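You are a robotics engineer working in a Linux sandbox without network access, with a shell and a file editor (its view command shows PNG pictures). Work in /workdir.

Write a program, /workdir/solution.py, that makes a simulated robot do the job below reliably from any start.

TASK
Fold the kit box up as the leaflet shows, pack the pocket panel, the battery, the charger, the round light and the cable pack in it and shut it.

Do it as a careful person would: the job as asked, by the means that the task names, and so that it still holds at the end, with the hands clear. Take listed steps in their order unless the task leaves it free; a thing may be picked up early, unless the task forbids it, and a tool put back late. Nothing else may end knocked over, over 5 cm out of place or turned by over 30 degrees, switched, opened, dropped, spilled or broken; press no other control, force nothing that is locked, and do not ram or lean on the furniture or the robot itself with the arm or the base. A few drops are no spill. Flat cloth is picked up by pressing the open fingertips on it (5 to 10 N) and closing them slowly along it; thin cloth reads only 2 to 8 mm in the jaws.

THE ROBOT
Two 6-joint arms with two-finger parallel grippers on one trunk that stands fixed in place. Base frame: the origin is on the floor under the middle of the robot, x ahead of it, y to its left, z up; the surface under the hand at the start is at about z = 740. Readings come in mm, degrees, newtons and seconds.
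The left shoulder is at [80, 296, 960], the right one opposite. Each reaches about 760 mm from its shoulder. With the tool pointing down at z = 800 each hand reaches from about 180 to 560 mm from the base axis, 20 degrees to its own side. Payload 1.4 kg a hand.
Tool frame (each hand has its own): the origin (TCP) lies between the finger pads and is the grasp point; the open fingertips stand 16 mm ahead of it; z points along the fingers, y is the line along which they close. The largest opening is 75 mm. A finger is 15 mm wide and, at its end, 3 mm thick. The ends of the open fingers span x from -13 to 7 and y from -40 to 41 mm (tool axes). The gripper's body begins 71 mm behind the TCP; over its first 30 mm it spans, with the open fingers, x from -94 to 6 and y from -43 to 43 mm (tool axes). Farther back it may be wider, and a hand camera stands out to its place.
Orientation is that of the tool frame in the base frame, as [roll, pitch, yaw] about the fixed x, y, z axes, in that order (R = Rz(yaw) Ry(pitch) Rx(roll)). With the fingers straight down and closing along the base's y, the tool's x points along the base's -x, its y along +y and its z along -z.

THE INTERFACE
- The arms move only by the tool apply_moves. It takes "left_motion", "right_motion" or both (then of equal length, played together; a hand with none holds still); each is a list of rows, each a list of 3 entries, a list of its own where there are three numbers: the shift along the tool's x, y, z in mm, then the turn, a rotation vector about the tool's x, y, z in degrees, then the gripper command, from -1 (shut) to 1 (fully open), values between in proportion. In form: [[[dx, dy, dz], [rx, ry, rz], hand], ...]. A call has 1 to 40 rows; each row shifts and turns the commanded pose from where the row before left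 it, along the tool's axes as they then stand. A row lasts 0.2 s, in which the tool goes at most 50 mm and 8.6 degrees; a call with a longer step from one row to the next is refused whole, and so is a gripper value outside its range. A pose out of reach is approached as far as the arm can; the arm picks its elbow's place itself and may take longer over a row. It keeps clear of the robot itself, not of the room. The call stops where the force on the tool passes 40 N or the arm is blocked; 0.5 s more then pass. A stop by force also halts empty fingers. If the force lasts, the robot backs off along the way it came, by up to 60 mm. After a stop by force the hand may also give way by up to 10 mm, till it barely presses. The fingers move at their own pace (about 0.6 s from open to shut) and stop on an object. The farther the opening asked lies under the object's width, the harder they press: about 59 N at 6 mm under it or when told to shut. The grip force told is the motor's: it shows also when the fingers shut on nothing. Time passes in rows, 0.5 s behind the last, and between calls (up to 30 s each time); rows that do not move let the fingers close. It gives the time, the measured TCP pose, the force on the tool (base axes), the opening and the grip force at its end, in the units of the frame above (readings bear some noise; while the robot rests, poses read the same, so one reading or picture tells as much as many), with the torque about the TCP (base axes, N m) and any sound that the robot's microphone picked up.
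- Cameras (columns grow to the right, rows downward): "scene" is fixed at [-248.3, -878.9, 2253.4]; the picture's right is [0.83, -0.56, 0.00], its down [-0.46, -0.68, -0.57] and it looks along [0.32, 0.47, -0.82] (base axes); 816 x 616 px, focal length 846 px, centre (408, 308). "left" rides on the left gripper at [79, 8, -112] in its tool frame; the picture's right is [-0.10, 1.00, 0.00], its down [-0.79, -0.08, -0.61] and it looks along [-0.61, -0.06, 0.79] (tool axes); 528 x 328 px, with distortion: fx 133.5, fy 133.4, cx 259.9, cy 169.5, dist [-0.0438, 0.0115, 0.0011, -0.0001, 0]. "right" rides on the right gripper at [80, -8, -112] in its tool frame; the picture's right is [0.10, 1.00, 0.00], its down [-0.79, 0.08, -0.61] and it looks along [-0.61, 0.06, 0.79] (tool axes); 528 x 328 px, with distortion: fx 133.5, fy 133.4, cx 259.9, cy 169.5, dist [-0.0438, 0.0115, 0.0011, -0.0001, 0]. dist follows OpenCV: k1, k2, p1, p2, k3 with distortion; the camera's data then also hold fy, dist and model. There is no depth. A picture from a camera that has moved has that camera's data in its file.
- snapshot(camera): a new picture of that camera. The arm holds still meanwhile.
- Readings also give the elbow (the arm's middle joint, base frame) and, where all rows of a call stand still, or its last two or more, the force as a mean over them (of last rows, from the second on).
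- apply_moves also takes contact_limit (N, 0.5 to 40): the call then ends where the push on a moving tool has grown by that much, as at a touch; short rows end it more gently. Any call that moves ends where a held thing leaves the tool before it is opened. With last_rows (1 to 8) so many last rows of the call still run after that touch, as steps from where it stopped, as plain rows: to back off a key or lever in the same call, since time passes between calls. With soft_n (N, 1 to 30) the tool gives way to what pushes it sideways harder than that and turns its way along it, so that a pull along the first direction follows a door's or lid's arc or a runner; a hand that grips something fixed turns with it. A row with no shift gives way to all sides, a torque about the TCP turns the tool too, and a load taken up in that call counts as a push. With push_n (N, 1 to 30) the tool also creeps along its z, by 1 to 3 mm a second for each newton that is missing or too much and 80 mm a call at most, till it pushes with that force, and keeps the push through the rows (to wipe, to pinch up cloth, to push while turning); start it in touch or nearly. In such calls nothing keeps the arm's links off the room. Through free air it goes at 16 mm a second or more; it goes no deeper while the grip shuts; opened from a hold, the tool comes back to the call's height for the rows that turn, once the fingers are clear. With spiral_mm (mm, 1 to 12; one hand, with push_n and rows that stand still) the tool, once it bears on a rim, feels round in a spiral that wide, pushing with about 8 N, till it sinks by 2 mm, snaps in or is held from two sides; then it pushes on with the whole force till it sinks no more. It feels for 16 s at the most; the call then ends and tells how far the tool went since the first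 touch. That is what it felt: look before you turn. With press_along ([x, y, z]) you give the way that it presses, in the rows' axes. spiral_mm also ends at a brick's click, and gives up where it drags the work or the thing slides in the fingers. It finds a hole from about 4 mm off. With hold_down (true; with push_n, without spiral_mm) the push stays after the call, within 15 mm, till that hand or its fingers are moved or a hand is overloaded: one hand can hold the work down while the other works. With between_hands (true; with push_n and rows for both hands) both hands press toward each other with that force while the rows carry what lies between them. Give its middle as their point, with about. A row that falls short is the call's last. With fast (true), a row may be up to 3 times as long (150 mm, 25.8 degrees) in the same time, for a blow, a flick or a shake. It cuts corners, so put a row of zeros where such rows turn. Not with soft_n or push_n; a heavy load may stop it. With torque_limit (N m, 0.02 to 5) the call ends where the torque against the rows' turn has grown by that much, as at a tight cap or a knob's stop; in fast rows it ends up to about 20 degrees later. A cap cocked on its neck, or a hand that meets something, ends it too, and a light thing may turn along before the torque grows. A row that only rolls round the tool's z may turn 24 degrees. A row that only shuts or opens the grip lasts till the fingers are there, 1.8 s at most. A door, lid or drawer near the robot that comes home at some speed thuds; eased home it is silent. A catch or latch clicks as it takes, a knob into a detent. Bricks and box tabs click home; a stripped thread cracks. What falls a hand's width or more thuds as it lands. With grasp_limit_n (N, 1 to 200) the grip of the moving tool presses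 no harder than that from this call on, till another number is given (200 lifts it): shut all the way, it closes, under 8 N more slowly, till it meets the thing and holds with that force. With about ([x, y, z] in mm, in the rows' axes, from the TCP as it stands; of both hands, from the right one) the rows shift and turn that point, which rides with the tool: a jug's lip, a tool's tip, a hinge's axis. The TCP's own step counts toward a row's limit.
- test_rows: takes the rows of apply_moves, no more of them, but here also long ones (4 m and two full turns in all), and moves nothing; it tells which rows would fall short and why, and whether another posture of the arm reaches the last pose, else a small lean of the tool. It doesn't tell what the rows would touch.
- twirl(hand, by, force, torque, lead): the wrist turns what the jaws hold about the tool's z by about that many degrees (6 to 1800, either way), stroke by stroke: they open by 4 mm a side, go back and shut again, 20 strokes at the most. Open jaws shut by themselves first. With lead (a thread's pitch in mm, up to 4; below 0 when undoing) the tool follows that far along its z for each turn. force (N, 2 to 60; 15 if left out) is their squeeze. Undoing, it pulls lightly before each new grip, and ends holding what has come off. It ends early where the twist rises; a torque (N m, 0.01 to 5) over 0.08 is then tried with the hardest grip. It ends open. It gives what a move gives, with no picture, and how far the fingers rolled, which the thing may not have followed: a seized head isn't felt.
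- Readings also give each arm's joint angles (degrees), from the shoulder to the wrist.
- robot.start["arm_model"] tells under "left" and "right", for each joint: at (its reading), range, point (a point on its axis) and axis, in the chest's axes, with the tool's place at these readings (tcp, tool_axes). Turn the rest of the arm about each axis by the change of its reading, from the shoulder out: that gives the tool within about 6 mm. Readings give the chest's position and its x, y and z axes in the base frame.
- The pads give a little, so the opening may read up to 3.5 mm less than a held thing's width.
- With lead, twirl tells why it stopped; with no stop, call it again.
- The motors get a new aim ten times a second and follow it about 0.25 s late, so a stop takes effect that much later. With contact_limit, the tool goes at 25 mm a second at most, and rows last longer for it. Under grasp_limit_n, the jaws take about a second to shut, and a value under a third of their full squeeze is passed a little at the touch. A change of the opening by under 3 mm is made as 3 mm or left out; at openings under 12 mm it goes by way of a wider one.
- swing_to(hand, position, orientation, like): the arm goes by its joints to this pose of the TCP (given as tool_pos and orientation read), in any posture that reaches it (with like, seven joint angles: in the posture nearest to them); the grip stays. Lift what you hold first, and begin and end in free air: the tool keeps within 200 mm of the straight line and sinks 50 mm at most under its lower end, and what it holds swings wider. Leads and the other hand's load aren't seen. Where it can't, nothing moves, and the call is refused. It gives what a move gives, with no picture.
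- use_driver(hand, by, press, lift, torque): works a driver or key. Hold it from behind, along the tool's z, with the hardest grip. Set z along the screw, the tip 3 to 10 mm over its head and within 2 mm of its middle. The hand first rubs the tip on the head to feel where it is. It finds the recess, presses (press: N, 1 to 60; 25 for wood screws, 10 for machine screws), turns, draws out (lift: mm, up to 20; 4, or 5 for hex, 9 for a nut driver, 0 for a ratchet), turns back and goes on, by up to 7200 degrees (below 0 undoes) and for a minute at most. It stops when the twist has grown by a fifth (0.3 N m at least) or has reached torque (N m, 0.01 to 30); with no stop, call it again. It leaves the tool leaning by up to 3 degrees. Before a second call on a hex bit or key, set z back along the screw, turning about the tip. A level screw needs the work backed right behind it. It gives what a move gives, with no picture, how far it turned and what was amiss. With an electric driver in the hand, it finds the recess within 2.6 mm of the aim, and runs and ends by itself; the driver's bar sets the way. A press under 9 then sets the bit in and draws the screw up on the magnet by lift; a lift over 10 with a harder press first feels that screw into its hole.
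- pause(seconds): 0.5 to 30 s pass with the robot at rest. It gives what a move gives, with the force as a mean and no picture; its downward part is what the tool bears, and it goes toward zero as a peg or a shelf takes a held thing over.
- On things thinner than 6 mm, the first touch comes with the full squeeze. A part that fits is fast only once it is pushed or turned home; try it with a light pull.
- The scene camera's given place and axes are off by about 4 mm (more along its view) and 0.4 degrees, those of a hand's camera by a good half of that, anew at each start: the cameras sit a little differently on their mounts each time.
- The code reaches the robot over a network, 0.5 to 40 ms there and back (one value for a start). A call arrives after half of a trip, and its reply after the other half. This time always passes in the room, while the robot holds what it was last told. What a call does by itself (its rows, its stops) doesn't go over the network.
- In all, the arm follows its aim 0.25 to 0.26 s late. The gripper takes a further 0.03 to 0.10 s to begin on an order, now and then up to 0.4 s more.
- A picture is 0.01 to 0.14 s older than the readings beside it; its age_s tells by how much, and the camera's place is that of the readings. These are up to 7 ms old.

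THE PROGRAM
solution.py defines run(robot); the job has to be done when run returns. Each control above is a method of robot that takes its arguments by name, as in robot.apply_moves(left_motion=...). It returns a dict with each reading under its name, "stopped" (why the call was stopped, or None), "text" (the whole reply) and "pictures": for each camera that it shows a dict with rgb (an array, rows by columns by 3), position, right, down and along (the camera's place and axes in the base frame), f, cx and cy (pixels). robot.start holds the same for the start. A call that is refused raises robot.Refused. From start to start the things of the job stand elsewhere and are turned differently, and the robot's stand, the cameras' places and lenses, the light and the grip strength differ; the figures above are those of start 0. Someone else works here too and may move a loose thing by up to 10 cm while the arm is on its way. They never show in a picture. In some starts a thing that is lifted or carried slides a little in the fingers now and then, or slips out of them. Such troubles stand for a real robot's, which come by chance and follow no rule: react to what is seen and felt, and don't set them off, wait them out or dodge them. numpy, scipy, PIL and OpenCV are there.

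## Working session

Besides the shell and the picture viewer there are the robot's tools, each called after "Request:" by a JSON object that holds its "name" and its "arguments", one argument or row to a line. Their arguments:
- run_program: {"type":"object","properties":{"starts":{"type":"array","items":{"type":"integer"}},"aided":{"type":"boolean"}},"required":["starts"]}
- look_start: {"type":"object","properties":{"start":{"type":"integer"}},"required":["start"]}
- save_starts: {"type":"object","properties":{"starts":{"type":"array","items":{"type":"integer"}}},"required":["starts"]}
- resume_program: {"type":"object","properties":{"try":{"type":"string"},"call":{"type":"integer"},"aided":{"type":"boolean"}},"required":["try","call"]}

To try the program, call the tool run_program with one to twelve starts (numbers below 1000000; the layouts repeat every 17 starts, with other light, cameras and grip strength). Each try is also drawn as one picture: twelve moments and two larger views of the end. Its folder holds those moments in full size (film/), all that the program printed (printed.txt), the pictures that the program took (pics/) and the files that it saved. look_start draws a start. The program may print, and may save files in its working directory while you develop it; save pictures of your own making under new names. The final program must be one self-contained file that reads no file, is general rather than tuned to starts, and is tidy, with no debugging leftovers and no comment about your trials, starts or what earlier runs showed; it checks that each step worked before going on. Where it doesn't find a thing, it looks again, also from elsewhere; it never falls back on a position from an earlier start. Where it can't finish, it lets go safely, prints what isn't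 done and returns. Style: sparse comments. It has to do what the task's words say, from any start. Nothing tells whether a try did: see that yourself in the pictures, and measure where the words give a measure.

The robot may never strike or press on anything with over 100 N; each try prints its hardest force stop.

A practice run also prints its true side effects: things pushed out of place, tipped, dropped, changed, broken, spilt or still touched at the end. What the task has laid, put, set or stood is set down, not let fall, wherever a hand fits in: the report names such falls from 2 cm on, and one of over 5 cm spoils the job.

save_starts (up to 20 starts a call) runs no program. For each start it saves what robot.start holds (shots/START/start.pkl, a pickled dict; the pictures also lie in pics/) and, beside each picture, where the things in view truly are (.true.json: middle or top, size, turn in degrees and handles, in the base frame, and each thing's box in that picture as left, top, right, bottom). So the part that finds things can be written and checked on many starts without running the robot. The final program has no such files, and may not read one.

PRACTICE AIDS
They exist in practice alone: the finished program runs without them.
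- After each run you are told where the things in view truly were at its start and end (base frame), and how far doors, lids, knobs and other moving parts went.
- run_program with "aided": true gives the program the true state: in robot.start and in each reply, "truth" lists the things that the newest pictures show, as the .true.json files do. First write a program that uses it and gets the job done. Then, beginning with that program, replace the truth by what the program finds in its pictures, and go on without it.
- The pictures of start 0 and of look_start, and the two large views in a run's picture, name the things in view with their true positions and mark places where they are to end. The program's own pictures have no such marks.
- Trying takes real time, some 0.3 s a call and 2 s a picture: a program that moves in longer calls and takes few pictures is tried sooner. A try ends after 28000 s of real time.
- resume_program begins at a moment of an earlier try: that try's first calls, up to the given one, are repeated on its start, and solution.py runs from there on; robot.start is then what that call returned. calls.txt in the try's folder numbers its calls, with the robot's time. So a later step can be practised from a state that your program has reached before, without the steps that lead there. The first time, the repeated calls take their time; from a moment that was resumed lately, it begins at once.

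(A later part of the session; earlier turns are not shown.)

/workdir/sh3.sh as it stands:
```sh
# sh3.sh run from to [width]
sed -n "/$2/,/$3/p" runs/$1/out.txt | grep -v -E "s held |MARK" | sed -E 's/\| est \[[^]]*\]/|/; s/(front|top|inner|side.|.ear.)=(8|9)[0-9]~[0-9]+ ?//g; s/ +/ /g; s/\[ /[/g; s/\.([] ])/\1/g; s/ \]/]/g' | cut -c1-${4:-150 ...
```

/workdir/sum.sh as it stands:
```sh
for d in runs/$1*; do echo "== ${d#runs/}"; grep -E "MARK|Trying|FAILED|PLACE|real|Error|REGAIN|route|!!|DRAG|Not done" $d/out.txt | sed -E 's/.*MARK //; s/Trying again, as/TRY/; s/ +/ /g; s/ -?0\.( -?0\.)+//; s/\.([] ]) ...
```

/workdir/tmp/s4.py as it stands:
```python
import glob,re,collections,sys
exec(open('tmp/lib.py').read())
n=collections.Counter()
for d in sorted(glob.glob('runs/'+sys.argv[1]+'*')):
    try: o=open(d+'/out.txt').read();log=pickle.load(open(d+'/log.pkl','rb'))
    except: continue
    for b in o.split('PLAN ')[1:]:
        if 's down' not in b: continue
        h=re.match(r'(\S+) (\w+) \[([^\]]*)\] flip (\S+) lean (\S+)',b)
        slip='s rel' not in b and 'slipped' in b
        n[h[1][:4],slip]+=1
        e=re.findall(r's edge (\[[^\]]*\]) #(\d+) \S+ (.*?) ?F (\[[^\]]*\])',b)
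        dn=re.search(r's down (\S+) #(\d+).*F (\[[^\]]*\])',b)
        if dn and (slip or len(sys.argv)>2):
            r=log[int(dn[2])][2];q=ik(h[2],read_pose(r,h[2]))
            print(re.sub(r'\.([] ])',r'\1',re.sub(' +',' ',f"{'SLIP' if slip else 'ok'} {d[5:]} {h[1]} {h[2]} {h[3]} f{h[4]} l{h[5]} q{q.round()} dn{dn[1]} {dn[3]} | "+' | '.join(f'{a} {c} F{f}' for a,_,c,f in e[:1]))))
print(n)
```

Request:
{"name": "run_program", "arguments": {
  "starts": [55,57,59,61,62,64],
  "aided": true
}}

```text
start 55: the program ran to its end; ended at 767 s after 313 calls; force stops 0; side effects: none; picture: runs/059_start55/film.png
truly, at the start (base frame, mm): kit box middle [428.0, -20.0, 741.0], turned -172.0 degrees; pocket panel middle [430.0, -478.0, 748.0], turned -140.0 degrees; kit box inside top [428.0, -22.0, 743.0], turned -172.0 degrees; battery middle [280.0, -438.0, 749.0], turned -90.0 degrees; charger middle [295.0, 359.0, 749.0], turned -55.0 degrees; round light middle [485.0, 368.0, 749.0], turned 6.0 degrees; cable pack middle [512.0, 265.0, 749.0], turned 176.0 degrees; kit box inner wall middle [402.0, 156.0, 741.0], turned to -0.0 degrees (shut 90.0, open 0.0); kit box wall top middle [406.0, 127.0, 741.0], turned to -0.0 degrees (shut 90.0, open 0.0); kit box front wall middle [410.0, 97.0, 741.0], turned to -0.0 degrees (shut 90.0, open 0.0); kit box right front ear middle [284.0, 77.0, 741.0], turned to -0.0 degrees (shut 90.0, open 0.0); kit box left front ear middle [537.0, 115.0, 741.0], turned to -0.0 degrees (shut 90.0, open 0.0); kit box right side middle [301.0, -39.0, 741.0], turned to 0.0 degrees (shut 90.0, open 0.0); kit box right lid wing middle [346.0, -269.0, 741.0], turned to 0.0 degrees (shut 90.0, open 0.0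); kit box left side middle [555.0, -1.0, 741.0], turned to 0.0 degrees (shut 90.0, open 0.0); kit box lid flap middle [478.0, -356.0, 741.0], turned to 0.0 degrees (shut 90.0, open 0.0)
truly, at the end (base frame, mm): kit box middle [387.0, 68.0, 741.0], turned -172.0 degrees; kit box inside top [387.0, 67.0, 743.0], turned -172.0 degrees; kit box wall top middle [375.0, 156.0, 795.0], turned to 81.3 degrees (shut 90.0, open 0.0); kit box front wall middle [374.0, 159.0, 768.0], turned to 89.5 degrees (shut 90.0, open 0.0); kit box inner wall middle [375.0, 152.0, 769.0], turned to 97.9 degrees (shut 90.0, open 0.0); kit box lid flap middle [376.0, 148.0, 772.0], turned to 87.4 degrees (shut 90.0, open 0.0); kit box lid middle [388.0, 61.0, 795.0], turned to 92.3 degrees (shut 90.0, open 0.0); kit box right lid wing middle [293.0, 52.0, 774.0], turned to 94.3 degrees (shut 90.0, open 0.0); kit box right side middle [286.0, 54.0, 768.0], turned to 89.3 degrees (shut 90.0, open 0.0); kit box left side middle [488.0, 83.0, 768.0], turned to 89.3 degrees (shut 90.0, open 0.0); kit box right back ear middle [327.0, -29.0, 768.0], turned to 89.5 degrees (shut 90.0, open 0.0); kit box back wall middle [400.0, -23.0, 768.0], turned to 87.6 degrees (shut 90.0, open 0.0)
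truly, parts that move: kit box inner wall turns from 90 (shut) to 0 (open) degrees: -0 at the start, -0 to 110.4 on the way, 97.9 at the end; kit box wall top turns from 90 (shut) to 0 (open) degrees: -0 at the start, -0.1 to 98.1 on the way, 81.3 at the end; kit box front wall turns from 90 (shut) to 0 (open) degrees: -0 at the start, -1.6 to 90.5 on the way, 89.5 at the end; kit box right front ear turns from 90 (shut) to 0 (open) degrees: -0 at the start, -30.8 to 149.1 on the way, 89.6 at the end; kit box left front ear turns from 90 (shut) to 0 (open) degrees: -0 at the start, -14 to 149.8 on the way, 89.6 at the end; kit box right side turns from 90 (shut) to 0 (open) degrees: 0 at the start, 0 to 147.7 on the way, 89.3 at the end; kit box right lid wing turns from 90 (shut) to 0 (open) degrees: 0 at the start, 0 to 160.4 on the way, 94.3 at the end; kit box left side turns from 90 (shut) to 0 (open) degrees: 0 at the start, 0 to 147.6 on the way, 89.3 at the end

start 57: the program ran to its end; ended at 1115 s after 468 calls; force stops 0; side effects: none; picture: runs/059_start57/film.png
truly, at the start (base frame, mm): kit box middle [327.0, -120.0, 741.0], turned -2.0 degrees; pocket panel middle [537.0, -484.0, 748.0], turned -35.0 degrees; kit box inside top [327.0, -119.0, 743.0], turned -2.0 degrees; battery middle [361.0, -492.0, 749.0], turned -75.0 degrees; charger middle [435.0, 366.0, 749.0], turned 145.0 degrees; round light middle [265.0, 299.0, 749.0], turned -45.0 degrees; cable pack middle [332.0, 369.0, 749.0], turned -83.0 degrees; kit box inner wall middle [322.0, -298.0, 741.0], turned to -0.0 degrees (shut 90.0, open 0.0); kit box wall top middle [323.0, -268.0, 741.0], turned to -0.0 degrees (shut 90.0, open 0.0); kit box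 lid flap middle [336.0, 219.0, 741.0], turned to 0.0 degrees (shut 90.0, open 0.0); kit box front wall middle [324.0, -238.0, 741.0], turned to -0.0 degrees (shut 90.0, open 0.0); kit box left front ear middle [196.0, -234.0, 741.0], turned to -0.0 degrees (shut 90.0, open 0.0); kit box right front ear middle [452.0, -241.0, 741.0], turned to -0.0 degrees (shut 90.0, open 0.0); kit box lid middle [333.0, 111.0, 741.0], turned to 0.0 degrees (shut 90.0, open 0.0)
truly, at the end (base frame, mm): kit box middle [365.0, -224.0, 741.0], turned 8.0 degrees; pocket panel middle [403.0, -240.0, 751.0], turned 98.0 degrees; kit box inside top [365.0, -222.0, 743.0], turned 8.0 degrees; battery middle [311.0, -254.0, 752.0], turned 8.0 degrees; charger middle [418.0, -173.0, 752.0], turned 9.0 degrees; round light middle [306.0, -182.0, 752.0], turned -131.0 degrees; cable pack middle [363.0, -179.0, 752.0], turned -172.0 degrees; kit box wall top middle [378.0, -311.0, 795.0], turned to 89.1 degrees (shut 90.0, open 0.0); kit box front wall middle [378.0, -314.0, 768.0], turned to 89.5 degrees (shut 90.0, open 0.0); kit box inner wall middle [377.0, -307.0, 769.0], turned to 90.1 degrees (shut 90.0, open 0.0); kit box lid flap middle [340.0, -44.0, 953.0], turned to 67.8 degrees (shut 90.0, open 0.0); kit box left side middle [265.0, -238.0, 768.0], turned to 89.2 degrees (shut 90.0, open 0.0); kit box lid middle [343.0, -62.0, 858.0], turned to 23.4 degrees (shut 90.0, open 0.0); kit box left lid wing middle [250.0, -93.0, 869.0], turned to 93.0 degrees (shut 90.0, open 0.0); kit box right lid wing middle [445.0, -65.0, 869.0], turned to 79.1 degrees (shut 90.0, open 0.0); kit box right side middle [466.0, -209.0, 768.0], turned to 89.1 degrees (shut 90.0, open 0.0)
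truly, parts that move: kit box inner wall turns from 90 (shut) to 0 (open) degrees: -0 at the start, -0 to 110.2 on the way, 90.1 at the end; kit box wall top turns from 90 (shut) to 0 (open) degrees: -0 at the start, -0 to 98 on the way, 89.1 at the end; kit box lid flap turns from 90 (shut) to 0 (open) degrees: 0 at the start, 0 to 118 on the way, 67.8 at the end; kit box front wall turns from 90 (shut) to 0 (open) degrees: -0 at the start, -0 to 90.5 on the way, 89.5 at the end; kit box left front ear turns from 90 (shut) to 0 (open) degrees: -0 at the start, -30.7 to 149.2 on the way, 89.6 at the end; kit box right front ear turns from 90 (shut) to 0 (open) degrees: -0 at the start, -36.5 to 150.2 on the way, 89.6 at the end; kit box lid turns from 90 (shut) to 0 (open) degrees: 0 at the start, 0 to 39.8 on the way, 23.4 at the end; kit box left lid wing turns from 90 (shut) to 0 (open) degrees: 0 at the start, 0 to 158.2 on the way, 93 at the end

start 59: the program ran to its end; ended at 758 s after 305 calls; force stops 0; side effects: none; picture: runs/059_start59/film.png
truly, at the start (base frame, mm): kit box middle [371.0, 74.0, 741.0], turned 168.0 degrees; pocket panel middle [553.0, -254.0, 748.0], turned 26.0 degrees; kit box inside top [371.0, 72.0, 743.0], turned 168.0 degrees; battery middle [245.0, -333.0, 749.0], turned -162.0 degrees; charger middle [391.0, 332.0, 749.0], turned 163.0 degrees; round light middle [312.0, 352.0, 749.0], turned 153.0 degrees; cable pack middle [539.0, 414.0, 749.0], turned 32.0 degrees; kit box right back ear middle [221.0, -14.0, 741.0], turned to 0.0 degrees (shut 90.0, open 0.0); kit box right front ear middle [271.0, 216.0, 741.0], turned to -0.0 degrees (shut 90.0, open 0.0); kit box back wall middle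 [346.0, -42.0, 741.0], turned to -0.0 degrees (shut 90.0, open 0.0); kit box right lid wing middle [207.0, -131.0, 741.0], turned to 0.0 degrees (shut 90.0, open 0.0); kit box lid middle [323.0, -152.0, 741.0], turned to 0.0 degrees (shut 90.0, open 0.0); kit box inner wall middle [409.0, 247.0, 741.0], turned to -0.0 degrees (shut 90.0, open 0.0); kit box wall top middle [403.0, 219.0, 741.0], turned to -0.0 degrees (shut 90.0, open 0.0); kit box front wall middle [396.0, 189.0, 741.0], turned to -0.0 degrees (shut 90.0, open 0.0); kit box right side middle [246.0, 101.0, 741.0], turned to 0.0 degrees (shut 90.0, open 0.0)
truly, at the end (base frame, mm): kit box middle [373.0, 72.0, 741.0], turned 180.0 degrees; kit box inside top [373.0, 70.0, 743.0], turned 180.0 degrees; kit box wall top middle [373.0, 161.0, 795.0], turned to 86.9 degrees (shut 90.0, open 0.0); kit box front wall middle [373.0, 164.0, 768.0], turned to 89.5 degrees (shut 90.0, open 0.0); kit box inner wall middle [373.0, 157.0, 769.0], turned to 92.3 degrees (shut 90.0, open 0.0); kit box lid flap middle [373.0, 152.0, 771.0], turned to 86.9 degrees (shut 90.0, open 0.0); kit box lid middle [373.0, 65.0, 794.0], turned to 92.9 degrees (shut 90.0, open 0.0); kit box right side middle [271.0, 72.0, 768.0], turned to 89.4 degrees (shut 90.0, open 0.0); kit box right lid wing middle [277.0, 69.0, 773.0], turned to 93.9 degrees (shut 90.0, open 0.0); kit box left side middle [474.0, 72.0, 768.0], turned to 89.4 degrees (shut 90.0, open 0.0); kit box right back ear middle [300.0, -16.0, 768.0], turned to 89.6 degrees (shut 90.0, open 0.0); kit box back wall middle [372.0, -21.0, 768.0], turned to 87.7 degrees (shut 90.0, open 0.0)
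truly, parts that move: kit box right back ear turns from 90 (shut) to 0 (open) degrees: 0 at the start, -25.7 to 160 on the way, 89.6 at the end; kit box right front ear turns from 90 (shut) to 0 (open) degrees: -0 at the start, -25.7 to 149.9 on the way, 89.6 at the end; kit box back wall turns from 90 (shut) to 0 (open) degrees: -0 at the start, -0.8 to 90.6 on the way, 87.7 at the end; kit box right lid wing turns from 90 (shut) to 0 (open) degrees: 0 at the start, 0 to 160.2 on the way, 93.9 at the end; kit box lid turns from 90 (shut) to 0 (open) degrees: 0 at the start, -0.1 to 92.9 on the way, 92.9 at the end; kit box inner wall turns from 90 (shut) to 0 (open) degrees: -0 at the start, -0 to 109.7 on the way, 92.3 at the end; kit box wall top turns from 90 (shut) to 0 (open) degrees: -0 at the start, -0 to 97.1 on the way, 86.9 at the end; kit box front wall turns from 90 (shut) to 0 (open) degrees: -0 at the start, -0 to 90.5 on the way, 89.5 at the end

start 61: the program ran to its end; ended at 829 s after 335 calls; force stops 0; side effects: none; picture: runs/059_start61/film.png
truly, at the start (base frame, mm): kit box middle [369.0, -11.0, 741.0], turned -167.0 degrees; pocket panel middle [444.0, -465.0, 748.0], turned 156.0 degrees; kit box inside top [369.0, -13.0, 743.0], turned -167.0 degrees; battery middle [269.0, -525.0, 749.0], turned 149.0 degrees; charger middle [210.0, 394.0, 749.0], turned 18.0 degrees; round light middle [394.0, 300.0, 749.0], turned -176.0 degrees; cable pack middle [274.0, 253.0, 749.0], turned -124.0 degrees; kit box right back ear middle [272.0, -155.0, 741.0], turned to 0.0 degrees (shut 90.0, open 0.0); kit box right front ear middle [217.0, 73.0, 741.0], turned to -0.0 degrees (shut 90.0, open 0.0); kit box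 back wall middle [396.0, -126.0, 741.0], turned to -0.0 degrees (shut 90.0, open 0.0); kit box right side middle [244.0, -41.0, 741.0], turned to 0.0 degrees (shut 90.0, open 0.0); kit box front wall middle [342.0, 104.0, 741.0], turned to -0.0 degrees (shut 90.0, open 0.0); kit box right lid wing middle [309.0, -267.0, 741.0], turned to 0.0 degrees (shut 90.0, open 0.0); kit box wall top middle [335.0, 133.0, 741.0], turned to -0.0 degrees (shut 90.0, open 0.0); kit box inner wall middle [328.0, 161.0, 741.0], turned to -0.0 degrees (shut 90.0, open 0.0); kit box lid middle [423.0, -236.0, 741.0], turned to 0.0 degrees (shut 90.0, open 0.0)
truly, at the end (base frame, mm): kit box middle [389.0, 67.0, 741.0], turned -172.0 degrees; kit box inside top [389.0, 65.0, 743.0], turned -172.0 degrees; kit box wall top middle [376.0, 155.0, 795.0], turned to 83.9 degrees (shut 90.0, open 0.0); kit box front wall middle [375.0, 158.0, 768.0], turned to 89.5 degrees (shut 90.0, open 0.0); kit box inner wall middle [376.0, 151.0, 769.0], turned to 95.3 degrees (shut 90.0, open 0.0); kit box lid flap middle [377.0, 146.0, 772.0], turned to 87.4 degrees (shut 90.0, open 0.0); kit box lid middle [390.0, 60.0, 794.0], turned to 92.4 degrees (shut 90.0, open 0.0); kit box right lid wing middle [294.0, 50.0, 774.0], turned to 93.3 degrees (shut 90.0, open 0.0); kit box right side middle [288.0, 53.0, 768.0], turned to 89.7 degrees (shut 90.0, open 0.0); kit box right back ear middle [330.0, -31.0, 768.0], turned to 89.5 degrees (shut 90.0, open 0.0); kit box left side middle [489.0, 81.0, 768.0], turned to 89.3 degrees (shut 90.0, open 0.0); kit box back wall middle [402.0, -25.0, 768.0], turned to 87.6 degrees (shut 90.0, open 0.0)
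truly, parts that move: kit box right back ear turns from 90 (shut) to 0 (open) degrees: 0 at the start, -27.9 to 160 on the way, 89.5 at the end; kit box right front ear turns from 90 (shut) to 0 (open) degrees: -0 at the start, -27.9 to 149.2 on the way, 89.6 at the end; kit box back wall turns from 90 (shut) to 0 (open) degrees: -0 at the start, -4.5 to 90.6 on the way, 87.6 at the end; kit box right side turns from 90 (shut) to 0 (open) degrees: 0 at the start, 0 to 146.9 on the way, 89.7 at the end; kit box front wall turns from 90 (shut) to 0 (open) degrees: -0 at the start, -1.6 to 90.5 on the way, 89.5 at the end; kit box right lid wing turns from 90 (shut) to 0 (open) degrees: 0 at the start, 0 to 158.4 on the way, 93.3 at the end; kit box wall top turns from 90 (shut) to 0 (open) degrees: -0 at the start, -0.2 to 97.9 on the way, 83.9 at the end; kit box inner wall turns from 90 (shut) to 0 (open) degrees: -0 at the start, -0 to 110.2 on the way, 95.3 at the end

start 62: the program ran to its end; ended at 1026 s after 372 calls; force stops 0; side effects: none; picture: runs/059_start62/film.png
truly, at the start (base frame, mm): kit box middle [477.0, 65.0, 741.0], turned -172.0 degrees; pocket panel middle [514.0, -450.0, 748.0], turned 162.0 degrees; kit box inside top [477.0, 63.0, 743.0], turned -172.0 degrees; battery middle [387.0, -375.0, 749.0], turned 91.0 degrees; charger middle [661.0, 311.0, 749.0], turned 40.0 degrees; round light middle [575.0, 333.0, 749.0], turned -20.0 degrees; cable pack middle [336.0, 395.0, 749.0], turned 148.0 degrees; kit box right back ear middle [367.0, -70.0, 741.0], turned to 0.0 degrees (shut 90.0, open 0.0); kit box right side middle [350.0, 47.0, 741.0], turned to 0.0 degrees (shut 90.0, open 0.0); kit box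 right lid wing middle [394.0, -184.0, 741.0], turned to 0.0 degrees (shut 90.0, open 0.0); kit box back wall middle [494.0, -52.0, 741.0], turned to -0.0 degrees (shut 90.0, open 0.0); kit box right front ear middle [333.0, 163.0, 741.0], turned to -0.0 degrees (shut 90.0, open 0.0); kit box lid middle [510.0, -164.0, 741.0], turned to 0.0 degrees (shut 90.0, open 0.0); kit box lid flap middle [526.0, -271.0, 741.0], turned to 0.0 degrees (shut 90.0, open 0.0); kit box inner wall middle [451.0, 241.0, 741.0], turned to -0.0 degrees (shut 90.0, open 0.0); kit box front wall middle [460.0, 182.0, 741.0], turned to -0.0 degrees (shut 90.0, open 0.0)
truly, at the end (base frame, mm): kit box inside top [399.0, 68.0, 743.0], turned -173.0 degrees; kit box wall top middle [388.0, 157.0, 795.0], turned to 86.9 degrees (shut 90.0, open 0.0); kit box front wall middle [387.0, 161.0, 768.0], turned to 89.5 degrees (shut 90.0, open 0.0); kit box inner wall middle [388.0, 153.0, 769.0], turned to 92.3 degrees (shut 90.0, open 0.0); kit box lid flap middle [389.0, 149.0, 771.0], turned to 87.0 degrees (shut 90.0, open 0.0); kit box lid middle [400.0, 62.0, 794.0], turned to 92.8 degrees (shut 90.0, open 0.0); kit box right side middle [298.0, 57.0, 768.0], turned to 89.4 degrees (shut 90.0, open 0.0); kit box right lid wing middle [304.0, 54.0, 773.0], turned to 92.1 degrees (shut 90.0, open 0.0); kit box left side middle [500.0, 82.0, 768.0], turned to 89.3 degrees (shut 90.0, open 0.0); kit box right back ear middle [338.0, -27.0, 768.0], turned to 89.5 degrees (shut 90.0, open 0.0); kit box back wall middle [410.0, -23.0, 768.0], turned to 87.7 degrees (shut 90.0, open 0.0)
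truly, parts that move: kit box right back ear turns from 90 (shut) to 0 (open) degrees: 0 at the start, -30.1 to 159.8 on the way, 89.5 at the end; kit box right side turns from 90 (shut) to 0 (open) degrees: 0 at the start, 0 to 147.5 on the way, 89.4 at the end; kit box right lid wing turns from 90 (shut) to 0 (open) degrees: 0 at the start, 0 to 158.5 on the way, 92.1 at the end; kit box back wall turns from 90 (shut) to 0 (open) degrees: -0 at the start, -0.4 to 90.6 on the way, 87.7 at the end; kit box right front ear turns from 90 (shut) to 0 (open) degrees: -0 at the start, -30.1 to 149.5 on the way, 89.6 at the end; kit box lid turns from 90 (shut) to 0 (open) degrees: 0 at the start, -0.8 to 92.8 on the way, 92.8 at the end; kit box lid flap turns from 90 (shut) to 0 (open) degrees: 0 at the start, 0 to 114.3 on the way, 87 at the end; kit box inner wall turns from 90 (shut) to 0 (open) degrees: -0 at the start, -0 to 109.7 on the way, 92.3 at the end

start 64: the program ran to its end; ended at 781 s after 332 calls; force stops 0; side effects: none; picture: runs/059_start64/film.png
truly, at the start (base frame, mm): kit box middle [500.0, 67.0, 741.0], turned 172.0 degrees; pocket panel middle [602.0, -424.0, 748.0], turned 95.0 degrees; kit box inside top [500.0, 65.0, 743.0], turned 172.0 degrees; battery middle [470.0, -425.0, 749.0], turned -147.0 degrees; charger middle [350.0, 321.0, 749.0], turned -130.0 degrees; round light middle [443.0, 339.0, 749.0], turned 95.0 degrees; cable pack middle [547.0, 397.0, 749.0], turned -67.0 degrees; kit box lid flap middle [453.0, -270.0, 741.0], turned to 0.0 degrees (shut 90.0, open 0.0); kit box right lid wing middle [351.0, -149.0, 741.0], turned to 0.0 degrees (shut 90.0, open 0.0); kit box right front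 ear middle [390.0, 201.0, 741.0], turned to -0.0 degrees (shut 90.0, open 0.0); kit box lid middle [468.0, -162.0, 741.0], turned to 0.0 degrees (shut 90.0, open 0.0)
truly, at the end (base frame, mm): kit box middle [372.0, 82.0, 741.0], turned -163.0 degrees; kit box inside top [373.0, 80.0, 743.0], turned -163.0 degrees; kit box wall top middle [346.0, 166.0, 795.0], turned to 85.1 degrees (shut 90.0, open 0.0); kit box front wall middle [345.0, 170.0, 768.0], turned to 89.5 degrees (shut 90.0, open 0.0); kit box inner wall middle [347.0, 163.0, 769.0], turned to 94.1 degrees (shut 90.0, open 0.0); kit box lid flap middle [349.0, 158.0, 772.0], turned to 87.3 degrees (shut 90.0, open 0.0); kit box lid middle [374.0, 75.0, 794.0], turned to 92.4 degrees (shut 90.0, open 0.0); kit box left side middle [469.0, 111.0, 768.0], turned to 89.3 degrees (shut 90.0, open 0.0); kit box right lid wing middle [281.0, 50.0, 774.0], turned to 92.2 degrees (shut 90.0, open 0.0); kit box right side middle [275.0, 52.0, 768.0], turned to 89.5 degrees (shut 90.0, open 0.0); kit box right back ear middle [328.0, -24.0, 768.0], turned to 89.5 degrees (shut 90.0, open 0.0)
truly, parts that move: kit box lid flap turns from 90 (shut) to 0 (open) degrees: 0 at the start, 0 to 115.2 on the way, 87.3 at the end; kit box right lid wing turns from 90 (shut) to 0 (open) degrees: 0 at the start, 0 to 157.8 on the way, 92.2 at the end; kit box right front ear turns from 90 (shut) to 0 (open) degrees: -0 at the start, -36 to 149.6 on the way, 89.6 at the end; kit box lid turns from 90 (shut) to 0 (open) degrees: 0 at the start, -0.1 to 92.4 on the way, 92.4 at the end; kit box right side turns from 90 (shut) to 0 (open) degrees: 0 at the start, 0 to 148.8 on the way, 89.5 at the end; kit box right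 back ear turns from 90 (shut) to 0 (open) degrees: 0 at the start, -36 to 160.1 on the way, 89.5 at the end; kit box front wall turns from 90 (shut) to 0 (open) degrees: -0 at the start, -0.3 to 90.5 on the way, 89.5 at the end; kit box wall top turns from 90 (shut) to 0 (open) degrees: -0 at the start, -0.3 to 98 on the way, 85.1 at the end
```

```bash
cd /workdir && sh sum.sh 059
```

```text
== 059_start55
cal 20;side- 40;PLACE 2 [362 -30 8];side+ 69;fear+ 80;fear- 91;fear- 102;bear+ 113;bear- 124;!! 139 stopped in row 2 (left hand): the held thing left the tool; the commanded pose is now the measured one [];front 146;wing+ 165;PLACE 5 [390 70 8];wing- 193;flap 211;back 226;pocket panel 239;battery 252;charger 265;round light 278;cable pack 291;lid 313;real 1174 cpu 267;

== 059_start57
cal 20;side- 40;PLACE 4 [ 404 -170 -156];side+ 69;fear+ 80;fear- 91;bear+ 102;PLACE 2 [ 418 -210 -164];bear- 122;!! 137 stopped in row 2 (right hand): the held thing left the tool; the commanded pose is now the measured one [];front 144;PLACE 2 [ 432 -190 -156];wing- 172;wing+ 191;TRY the finger slipped over the edge.;flap 221;PLACE 8 [ 362 -70 -172];back 245;pocket panel 258;battery 271;charger 284;round light 297;!! 302 stopped in row 1 (left hand): the held thing left the tool; the commanded pose is now the measured one [];TRY an arm was held up on its way.;cable pack 329;cable pack 342;route left False 6 -6 [427 133 887];route cost 30.1;REGAIN [0, 0] [0, 106] [ 359 -107 -169] [];TRY the box has moved.;REGAIN [0, 166] [0, 181] [ 359 -117 -170] [('lid', 41)];TRY a wing of the lid is caught on a wall.;route left False 0 -4 [349 -54 847];route cost 19.2;REGAIN [112, 180, 0] [78, 176, 337

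== 059_start59
cal 20;side- 40;PLACE 3 [376 70 -8];side+ 69;fear+ 80;fear- 91;bear+ 102;bear- 113;front 138;wing+ 157;PLACE 5 [376 70 0];wing- 185;flap 203;back 218;pocket panel 231;battery 244;charger 257;round light 270;cable pack 283;lid 305;real 1121 cpu 253;

== 059_start61
cal 20;side+ 40;side- 60;fear+ 71;fear- 82;fear- 93;bear+ 104;bear- 115;front 140;PLACE 2 [376 30 8];TRY the finger slipped over the edge.;wing+ 181;PLACE 6 [390 70 8];wing- 209;flap 227;back 242;pocket panel 255;battery 268;DRAG left 1.8 [80];charger 272;charger 274;charger 287;round light 300;cable pack 313;lid 335;real 1241 cpu 283;

== 059_start62
cal 20;TRY the finger slipped over the edge.;PLACE 1 [404 70 24];side- 62;PLACE 2 [362 70 0];side+ 91;fear+ 102;fear- 113;bear+ 124;PLACE 1 [432 50 -8];bear- 144;!! 158 stopped in row 8 (left hand): the held thing left the tool; the commanded pose is now the measured one [];front 166;wing+ 185;PLACE 5 [404 50 8];TRY the finger slipped over the edge.;PLACE 5 [390 70 8];TRY the finger slipped over the edge.;wing- 248;flap 266;back 281;pocket panel 294;battery 307;DRAG left 5.6 [-103.9 -60 0 ];charger 311;charger 324;round light 337;cable pack 350;lid 372;real 1613 cpu 530;

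== 059_start64
cal 20;TRY the finger slipped over the edge.;side- 53;PLACE 4 [376 50 0];side+ 82;fear+ 93;fear- 104;bear+ 115;bear- 126;!! 140 stopped in row 8 (left hand): the held thing left the tool; the commanded pose is now the measured one [];front 152;TRY the finger slipped over the edge.;wing+ 184;PLACE 4 [376 90 16];wing- 212;flap 230;back 245;pocket panel 258;battery 271;charger 284;round light 297;cable pack 310;lid 332;real 1088 cpu 227;
```

```bash
cd /workdir && sh sh3.sh 059_start57 "PLAN back" "PLAN lid" 170 | grep -v -E "around|lifted|laid" | cut -c1-150; sh sh3.sh 059_start57 "PLAN lid" "real" 170 | head -50
```

```text
PLAN back left [0 -91.5] flip 1 lean 0 cost 7.6 [0 6.7 42 -30 30]
638s look [316, 95] #233 b367,-70,-172 | top=75~2 flap=66~0 wing+=92~0 wing-=89~0
640s hold [2.3 2.7 4] #234 b367,-70,-172 F [0 -0.7 -0] w74
643s down 1.4 #235 b367,-70,-172 F [-2.8 -0.8 10] w74
645s edge [-0.6 -0.8 -0.7] #236 b367,-70,-172 l=5 F [0.9 -5.4 -0.4] w75
652s edge [0.4 3 0.4] #237 b367,-70,-172 l=25 F [1.1 -2 -0.7] w75
657s rel #238 b367,-70,-172 l=7 F [0.1 -0.6 1.2] w74
664s edge [-1.3 4.1 1] #239 b367,-70,-172 l=23 F [-0.5 -1.2 -1.3] w75
668s 100 [-1.2 -1.4 -1.3] #240 b367,-70,-172 BW=89 l=22 F [2.3 -3.1 -0.4] w74
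681s look [279, 96] #245 b367,-70,-172 l=9 | top=72~2 back=37~1 lid=11~1 flap=67~1 wing+=92~1 wing-=89~1
GRIP pocket panel right 2.1 52 0
pocke 1.09 689s sight [538 -485 740 146] true [537.0, -484.0, 748.0] -35.0 #247 b367,-70,-172 BW=39 F [3.1 -1.7 0.7] w75
702s look [57, 107] #252 b367,-70,-172 | top=73~2 back=38~1 lid=10~1 flap=67~1 wing+=92~1 wing-=89~1
pocke 0.74 702s sight [403 -98 812.3 98] true [407.0, -97.0, 818.0] 98.0 #253 b367,-70,-172 F [2.6 1.6 -0.3] w51
slid 3.7
pocke 1.03 711s sight [403 -97 743 98] true [405.0, -96.0, 751.0] 98.0 #258 b367,-70,-172 F [-0.4 -0 -1.4] w75
GRIP battery right 1.0 38 0
batte 0.88 716s sight [360 -495 740 103] true [361.0, -492.0, 749.0] -75.0 #260 b367,-70,-172 F [-1.1 0.6 0] w75
728s look [57, 78] #265 b367,-70,-172 | top=73~2 back=38~1 lid=10~1 flap=67~1 wing+=92~1 wing-=89~1
batte 0.9 728s sight [312 -114 810.7 6] true [314.0, -112.0, 820.0] 9.0 TILT2 #266 b367,-70,-172 F [2.8 0.5 -0.6] w38
slid -1.9
batte 0.88 737s sight [312 -114 743 8] true [314.0, -111.0, 752.0] 9.0 #271 b367,-70,-172 F [-0.8 -0.4 -1] w75
GRIP charger left 1.8 40 -12
charg 0.83 741s sight [434 365 740 146] true [435.0, 366.0, 749.0] 145.0 #273 b367,-70,-172 F [3.8 -0.7 0.6] w74
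756s look [185, 147] #278 b367,-70,-172 | top=72~2 back=38~0 lid=10~1 flap=67~1 wing+=92~1 wing-=90~1
charg 0.95 756s sight [416 -18 812.3 10] true [416.0, -22.0, 816.0] 8.0 TILT3 #279 b367,-70,-172 F [-1.4 1.3 0.1] w39
slid -6.2
charg 0.99 766s sight [420 -35 743 7] true [420.0, -30.0, 752.0] 9.0 #284 b367,-70,-172 F [1.6 -0.9 -0.3] w75
GRIP round light left 0.2 48 0
round 0.51 771s sight [264 298 740 147] true [265.0, 299.0, 749.0] -45.0 #286 b367,-70,-172 F [-0.2 0 2.1] w75
784s look [127, 152] #291 b367,-70,-172 | top=72~2 back=38~1 lid=10~1 flap=67~1 wing+=92~1 wing-=90~1
round 0.48 784s sight [307 -37 813.8 150] true [308.0, -36.0, 822.0] -130.0 #292 b367,-70,-172 F [0.4 -0.3 0.8] w46
slid -0.9
round 0.44 793s sight [308 -37 743 168] true [308.0, -36.0, 752.0] -130.0 #297 b367,-70,-172 F [-0.9 0.2 -0.3] w75
GRIP cable pack left 0.0 36 0
cable 0.92 798s sight [331 368 740 96] true [332.0, 369.0, 749.0] -83.0 #299 b367,-70,-172 F [-1.4 -0.2 1] w75
!! 302 stopped in row 1 (left hand): the held thing left the tool; the commanded pose is now the measured one []
814s look [57, 130, 151] #309 b367,-70,-172 | top=72~5 back=40~1 lid=8~1 flap=67~1 wing+=93~4 wing-=90~1
GRIP cable pack left 0.0 36 0
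cable 0.92 851s sight [330 369 740 96] true [331.0, 370.0, 749.0] -84.0 #331 b367,-70,-172 F [-0.3 -0.4 -0.1] w74
867s look [170, 145] #336 b367,-70,-172 | top=72~5 back=39~1 lid=9~1 flap=66~1 wing+=90~1 wing-=90~1
cable 0.89 867s sight [363 -31 811.5 9] true [364.0, -31.0, 820.0] -172.0 #337 b367,-70,-172 F [-0.2 0.8 0.7] w35
slid -1.4
cable 0.9 876s sight [364 -35 743 9] true [365.0, -32.0, 752.0] -171.0 #342 b367,-70,-172 F [-0.6 -0.4 -1.2] w75
PLAN lid left -30 flip 1 lean 0 cost 1.0 [0 1 30 -30 89]
PLAN lid left -30 flip 1 lean 0 cost 1.0 [0 1 30 -30 89]
route left False 6 -6 [427 133 887]
route cost 30.1
REGAIN [0, 0] [0, 106] [359 -107 -169] []
883s look [0, 106] #345 b362,-106,-170 BW=27 l=6 rlw=81 | top=70~5 back=39~1 lid=9~1 flap=66~1 wing+=90~1 wing-=90~1
Trying again, as the box has moved.
892s look [63, 262, 145] #351 b362,-106,-170 BW=31 | top=71~6 back=34~1 lid=3~2 flap=68~1 wing+=86~1 wing-=80~1
PLAN lid left 0 flip 1 lean 0 cost 1.1 [0.3 0.3 15 30 89]
900s look [14, 194] #354 b362,-106,-170 | top=73~5 back=34~1 lid=3~2 flap=68~1 wing+=86~1 wing-=80~1
903s hold [1.4 1.7 0.4] #355 b362,-106,-170 F [-0.3 -0.1 1.4] w0
909s 50 [-1.2 2.7 7.5] #356 b362,-106,-170 BW=91 l=40 F [-1 -2.8 13.9] w0
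REGAIN [0, 166] [0, 181] [359 -117 -170] [('lid', 41)]
914s look [0, 181] #361 b362,-117,-170 | top=72~5 back=89~2 lid=41~2 flap=68~1 wing+=86~1 wing-=80~1
Trying again, as a wing of the lid is caught on a wall.
route left False 0 -4 [349 -54 847]
route cost 19.2
REGAIN [112, 180, 0] [78, 176, 337] [361 -120 -170] [('back', 40), ('lid', 21), ('side+', 87), ('wing+', 92)]
923s look [78, 176, 337] #367 b362,-118,-170 BW=42 l=19 | top=72~6 back=40~1 lid=21~1 flap=68~3 wing+=92~1 wing-=79~1
PLAN lid left 30 flip 1 lean -15 cost 1.8 [1.5 0.3 15 30 89]
931s look [42, 193] #370 b362,-118,-170 | top=74~5 back=40~1 lid=21~1 flap=68~3 wing+=92~1 wing-=79~1
934s hold [1.1 -1.5 0.4] #371 b362,-118,-170 F [0.3 -0.5 1] w0
938s 50 [-2.2 -1.1 6.5] #372 b362,-118,-170 BW=91 l=40 F [-1.7 -5.9 13.8] w0
944s look [83, 203] #377 b359,-131,-169 | top=74~5 back=86~1 lid=43~1 flap=66~3 wing+=91~1 wing-=79~1
Trying again, as a wing of the lid is caught on a wall.
route left False 0 -3 [322 -69 848]
route cost 17.2
REGAIN [121, 102, 218] [149, 162, 350] [359 -133 -170] [('back', 43), ('lid', 20)]
953s look [149, 162, 350] #383 b360,-132,-170 BW=43 l=19 | top=74~6 back=43~1 lid=20~1 flap=70~2 wing+=93~1 wing-=80~1
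PLAN lid left -30 flip 1 lean 0 cost 2.5 [1.5 1 30 -30 89]
964s look [12, 176] #386 b360,-132,-170 | top=73~6 back=43~1 lid=19~1 flap=69~2 wing+=92~0 wing-=80~1
967s hold [1.7 -0.1 0.2] #387 b360,-132,-170 F [0.2 0.2 1.1] w0
972s 50 [1.6 0.4 6.2] #388 b359,-132,-170 BW=91 l=40 F [-3.6 -2.9 10.9] w0
regain [0, 130] [0, 95] [358 -148 -171] [('lid', 40)]
977s look [0, 130] #393 b359,-146,-171 | top=73~6 back=89~2 lid=62~4 flap=69~2 wing+=92~0 wing-=80~1
984s tucked [-1.3 2 1.6] [-6 5.1 14.3] #395 b358,-157,-172 lbe=100 rbe=100 F [-3.2 -6.1 20.1] w0
989s pressed [0 -0.5 -0.5] #397 b358,-158,-172 F [-0.2 -5.6 15.8] w0
REGAIN [0, 0] [80, 99] [359 -175 -176] [('back', 110), ('lid', -14)]
992s look [80, 99] #401 b359,-176,-175 BW=80 lbe=95 l=24 rbe=95 | top=73~5 back=110~8 lid=-14~8 flap=88~3 wing+=92~1 wing-=80~1
route left False 0 2 [378 -82 853]
route cost 6.7
REGAIN [0, 100, 157] [18, 123, 402] [358 -178 -176] [('back', 43), ('lid', 19)]
998s look [18, 123, 402] #405 b359,-176,-175 BW=43 lf=66 | top=73~5 back=43~1 lid=19~1 flap=90~4 wing+=92~3 wing-=79~1
PLAN lid left 30 flip 1 lean 0 cost 0.1 [0 0.1 15 30 89]
1005s look [0, 149] #408 b359,-176,-175 l=19 | top=74~5 back=43~1 lid=19~1 flap=90~4 wing+=92~3 wing-=79~1
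1008s hold [1.6 -0.6 0.5] #409 b359,-176,-175 F [0.2 -0.6 0.9] w0
1012s 50 [-0.2 2.1 7.4] #410 b359,-176,-175 BW=91 l=40 F [-2.5 -4.2 12.2] w0
regain [146, 98] [52, 132] [357 -188 -175] [('lid', 41)]
1018s look [146, 98] #415 b358,-187,-175 | top=74~5 back=86~1 lid=66~2 flap=90~4 wing+=92~3 wing-=79~1
1026s tucked [-1.4 3.3 1.2] [-6.1 5.3 12.7] #417 b359,-200,-174 lbe=100 F [-2.9 -3.7 18.7] w0
1030s pressed [-0.4 -1.3 -1.8] #419 b359,-201,-174 lf=68 F [-1 -4.4 13.8] w0
```

View /workdir/runs/059_start57/film.png

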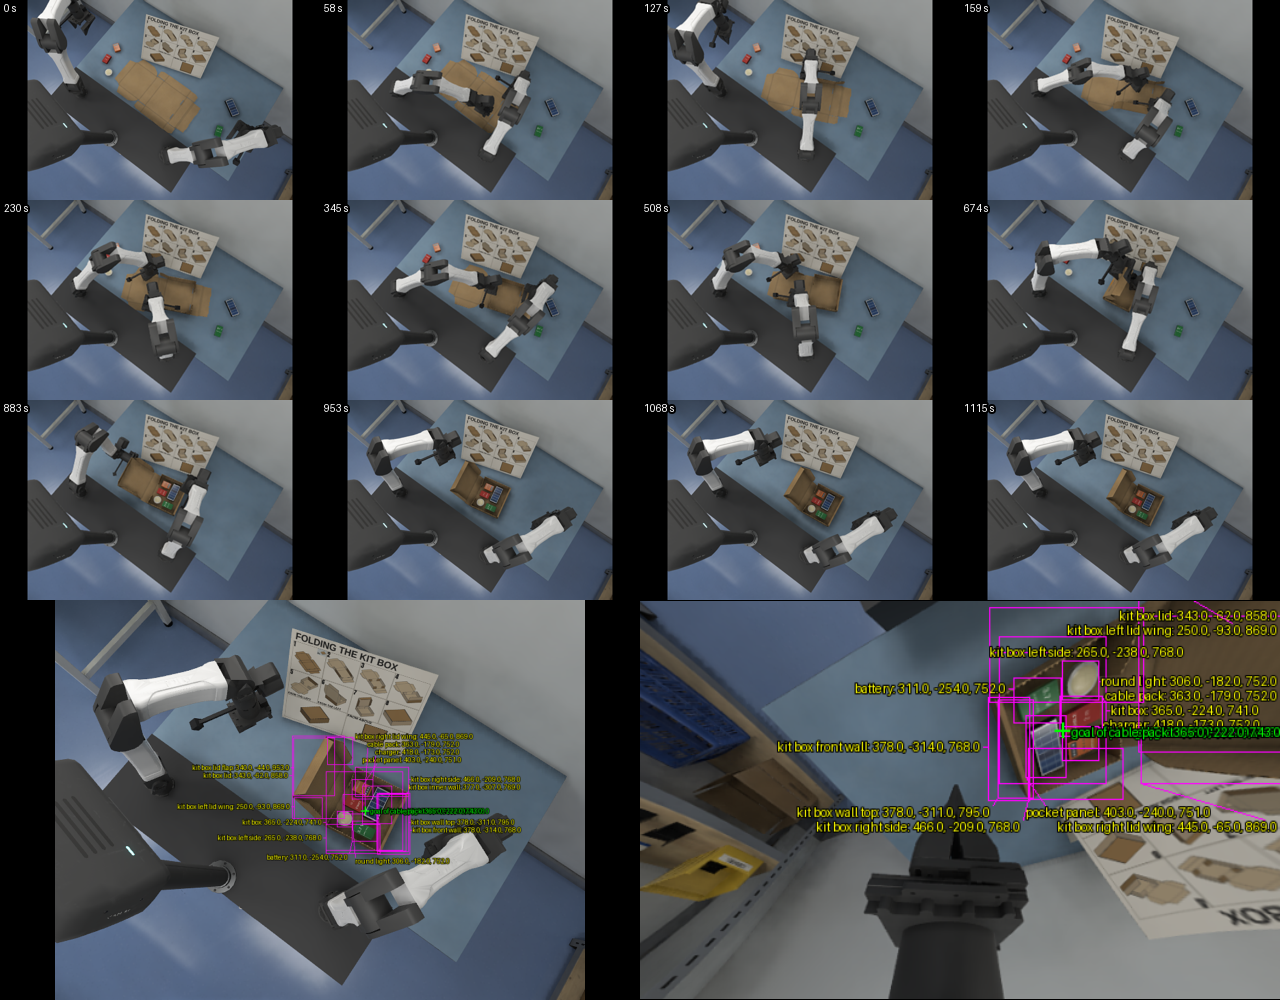

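```bash
cd /workdir && python3 tmp/s4.py "059" all | grep -v -E "back|front" | sed 's/059_start//' | sort -k3,3 -k1,1 | cut -c1-150
```

```text
SLIP 57 flap left -25 -317.7 f1 l0 q[-25 30 122 22 -5 48] dn1.3 [-1.7 1.2 4.9] | [-11.8 47.8 6.6] F[-0.9 -0.1 -1.3]
ok 55 flap right -25 -317.7 f-1 l0 q[ 3 43 99 40 8 4] dn-0.4 [ 2.6 -0.1 8 ] | [ 1.3 -1.4 -0.8] lf=6 F[ 2 -10.1 -2.2]
ok 57 flap left 0 -317.7 f1 l0 q[-28 28 126 20 -5 52] dn0.8 [-2.6 1.3 9 ] | [-3.3 0.1 1 ] lf=9 F[ 0.6 -9.8 -2 ]
ok 59 flap right -25 -317.7 f-1 l0 q[ 3 32 119 29 8 -5] dn0.1 [-1.4 0.5 10.5] | [ 0.9 -1.6 -0.7] lf=6 F[ -0.3 -11.3 -2.3]
ok 61 flap right -25 -317.7 f-1 l0 q[ 5 41 102 35 5 7] dn-1.1 [-0.9 0.4 7.4] | [ 0.1 -0.6 -1 ] lf=6 F[ 0.2 -10.7 -1.5]
ok 62 flap right -25 -317.7 f-1 l0 q[ 3 42 100 36 9 3] dn-0.6 [-1.7 -0.4 5.5] | [-3.4 -1.6 0.9] lf=9 F[-3.5 -8.8 -1.1]
ok 64 flap right -25 -317.7 f-1 l0 q[ 7 48 88 44 7 9] dn-0.6 [ 2.2 -0.4 6.9] | [-1.6 0 -1.1] lf=6 F[ -0.2 -10.5 -1.7]
ok 55 side+ right 101.5 -70 f1 l0 q[ 21 65 56 67 2 -103] dn-0.9 [-1.3 -0.6 10.9] | [ 0.5 0 -4 ] ls=3 F[ 8.7 0.1 -2.4]
ok 57 side+ right 101.5 70 f-1 l0 q[ -5 19 141 13 1 -60] dn-0.5 [-1 1.4 3.4] | [1.6 3.9 0 ] ls=8 F[11.8 0.1 -2.5]
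ok 59 side+ left 101.5 70 f-1 l0 q[-16 67 53 70 -2 96] dn0.2 [-3.6 1 10.5] | [-0.8 -0.7 -2.4] ls=5 F[ 9 0.8 -1.5]
ok 61 side+ left 101.5 70 f1 l-12 q[-26 61 62 57 -14 -50] dn1.7 [-3 2.5 10.5] | [-0.5 0.1 -1.4] ls=5 F[12.8 -3.1 -1.6]
ok 62 side+ left 101.5 70 f-1 l0 q[-14 59 67 61 0 103] dn-0.6 [ 3.8 -0.8 7.8] | [ 0.1 -1.1 -1.4] ls=6 F[ 5.3 0.4 -1.5]
ok 64 side+ left 101.5 70 f-1 l-12 q[-10 65 59 66 -15 96] dn0.6 [ 0.8 0.3 10.5] | [ 0.1 1.5 -1.8] ls=6 F[10.5 1.5 -2.7]
SLIP 62 side- right -101.5 0 f1 l-12 q[52 46 91 27 7 44] dn1.3 [ 0.2 1.4 10.7] | [ 0.9 -1.2 -0.5] rs=6 F[-9.7 -1.6 -2.6]
SLIP 64 side- left -101.5 0 f1 l0 q[-27 37 111 31 0 104] dn0.0 [-2.9 -0.3 7.7] | [ 0.6 -0.2 1.1] rs=8 F[-9.9 0.2 -3 ]
ok 55 side- left -101.5 35 f-1 l0 q[-56 46 92 40 4 -23] dn-0.3 [-0.3 1.1 9.2] | [-0.2 -0.9 -0.3] rs=7 F[-6.1 -4.1 -3.4]
ok 57 side- right -101.5 70 f1 l0 q[ 10 46 93 48 -1 -100] dn-0.1 [-1.4 0.9 8.5] | [-0.1 0.2 -1 ] rs=6 F[-10.4 -0.9 -2.8]
ok 59 side- right -101.5 0 f1 l0 q[68 59 67 53 -6 9] dn1.2 [-0.2 4.3 9.7] | [ 1 -0.4 -0.6] rs=7 F[-8.8 -0.1 -2.9]
ok 61 side- left -101.5 0 f-1 l0 q[-64 49 87 44 6 -13] dn0.8 [-1.1 3 7.3] | [ 0.1 -1.2 -0.6] rs=7 F[-9.4 -0.5 -1.8]
ok 62 side- right -101.5 0 f1 l0 q[60 47 89 36 -2 46] dn0.1 [2.1 1.8 9.2] | [ 0.7 -0.8 0.7] rs=8 F[-12.4 -4.3 -1.9]
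ok 64 side- left -101.5 35 f1 l0 q[-22 35 115 29 -1 98] dn-0.4 [-2.1 -0.1 6.9] | [ 0.6 0.4 -0 ] rs=13 F[-9.8 1.6 -1.2]
SLIP 61 wing+ right 97 -218 f1 l0 q[ 12 61 63 61 -2 -91] dn-0.9 [ 4 -0.8 7.1] | [ 0.1 0.6 -2.3] llw=4 F[11.1 -0.2 -2 ]
SLIP 64 wing+ right 97 -218 f1 l0 q[ 12 57 72 58 -0 -101] dn-0.4 [-0.3 0.2 10.4] | [-0.4 -2.5 -2 ] llw=5 F[ 8.1 -0.8 -1.6]
ok 55 wing+ right 97 -218 f1 l0 q[ 3 57 72 59 -1 -86] dn-0.9 [2.8 0 9.4] | [ 1.9 -4 -0.3] llw=6 F[12.7 -0.1 -1.4]
ok 57 wing+ right 97 -218 f-1 l-12 q[ 44 25 137 7 8 -108] dn2.9 [-1.4 3.8 19.1] | [ 0.9 2.4 -4.6] llw=4 F[ 7.7 1.8 -2.3]
ok 59 wing+ right 97 -278 f1 l0 q[ 4 44 96 47 2 -103] dn0.5 [1.2 0.2 9.9] | [ 0.5 0.1 -3 ] llw=4 F[10 -1 -1]
ok 61 wing+ right 97 -218 f1 l0 q[ 12 61 63 61 -2 -90] dn-1.0 [3.3 0.3 8.7] | [ 0.1 1.5 -1.1] llw=9 F[11.7 0.2 -1.7]
ok 62 wing+ right 97 -248 f1 l0 q[ 5 56 73 57 2 -105] dn-0.1 [2.9 0.2 9.7] | [ 0.8 -4.7 -1.7] llw=5 F[11.8 -0.8 -1.4]
ok 64 wing+ right 97 -248 f1 l0 q[ 8 57 72 58 -0 -97] dn-0.8 [-1.7 -0.8 9.7] | [-1 -0.7 -1.6] llw=8 F[11.6 -0.2 -0.6]
SLIP 62 wing- right -97 -218 f-1 l0 q[ 22 18 141 12 -1 -105] dn-0.4 [2.7 0.8 3.8] | [-0.2 -4.2 -0.2] rlw=8 F[-6.7 0.3 -3.4]
SLIP 62 wing- right -97 -248 f-1 l0 q[ 10 19 140 12 1 -94] dn-0.8 [-0.7 0.7 6.1] | [-0.2 -3.3 0.5] rlw=7 F[-5.9 -0.9 -3.2]
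ok 55 wing- right -97 -218 f-1 l0 q[ 21 19 141 14 -1 -103] dn-0.5 [ 1.8 -1.9 14.4] | [ 0 -4.2 -0.1] rlw=7 F[-10 -0.4 -3.1]
ok 57 wing- left -97 -278 f1 l0 q[-29 55 75 54 -6 -38] dn1.3 [-1.2 2.6 9.1] | [ 0.7 -2.2 1.9] rlw=9 F[-10.2 0.1 -1.8]
ok 59 wing- left -97 -218 f-1 l12 q[-67 56 72 40 -1 -26] dn1.9 [-1.9 1.7 11.6] | [ 0.7 1 -1 ] rlw=6 F[-10.2 3.1 -1.9]
ok 61 wing- right -97 -218 f-1 l0 q[ 24 18 143 10 -4 -102] dn-0.6 [0.8 1.1 8.5] | [-1.4 -2.8 -2 ] rlw=6 F[-8.8 -0.9 -2.7]
ok 62 wing- right -97 -278 f-1 l0 q[ 7 17 144 11 1 -91] dn-1.2 [ 2.5 -0.3 3.9] | [-0.6 -3.2 -0.3] rlw=7 F[-8.5 0.1 -2.8]
ok 64 wing- right -97 -278 f-1 l0 q[ 9 22 137 14 -0 -84] dn0.4 [ 2.3 -0.1 7 ] | [-1.6 -2.6 -1 ] rlw=7 F[-10.1 -1.2 -3.3]
```

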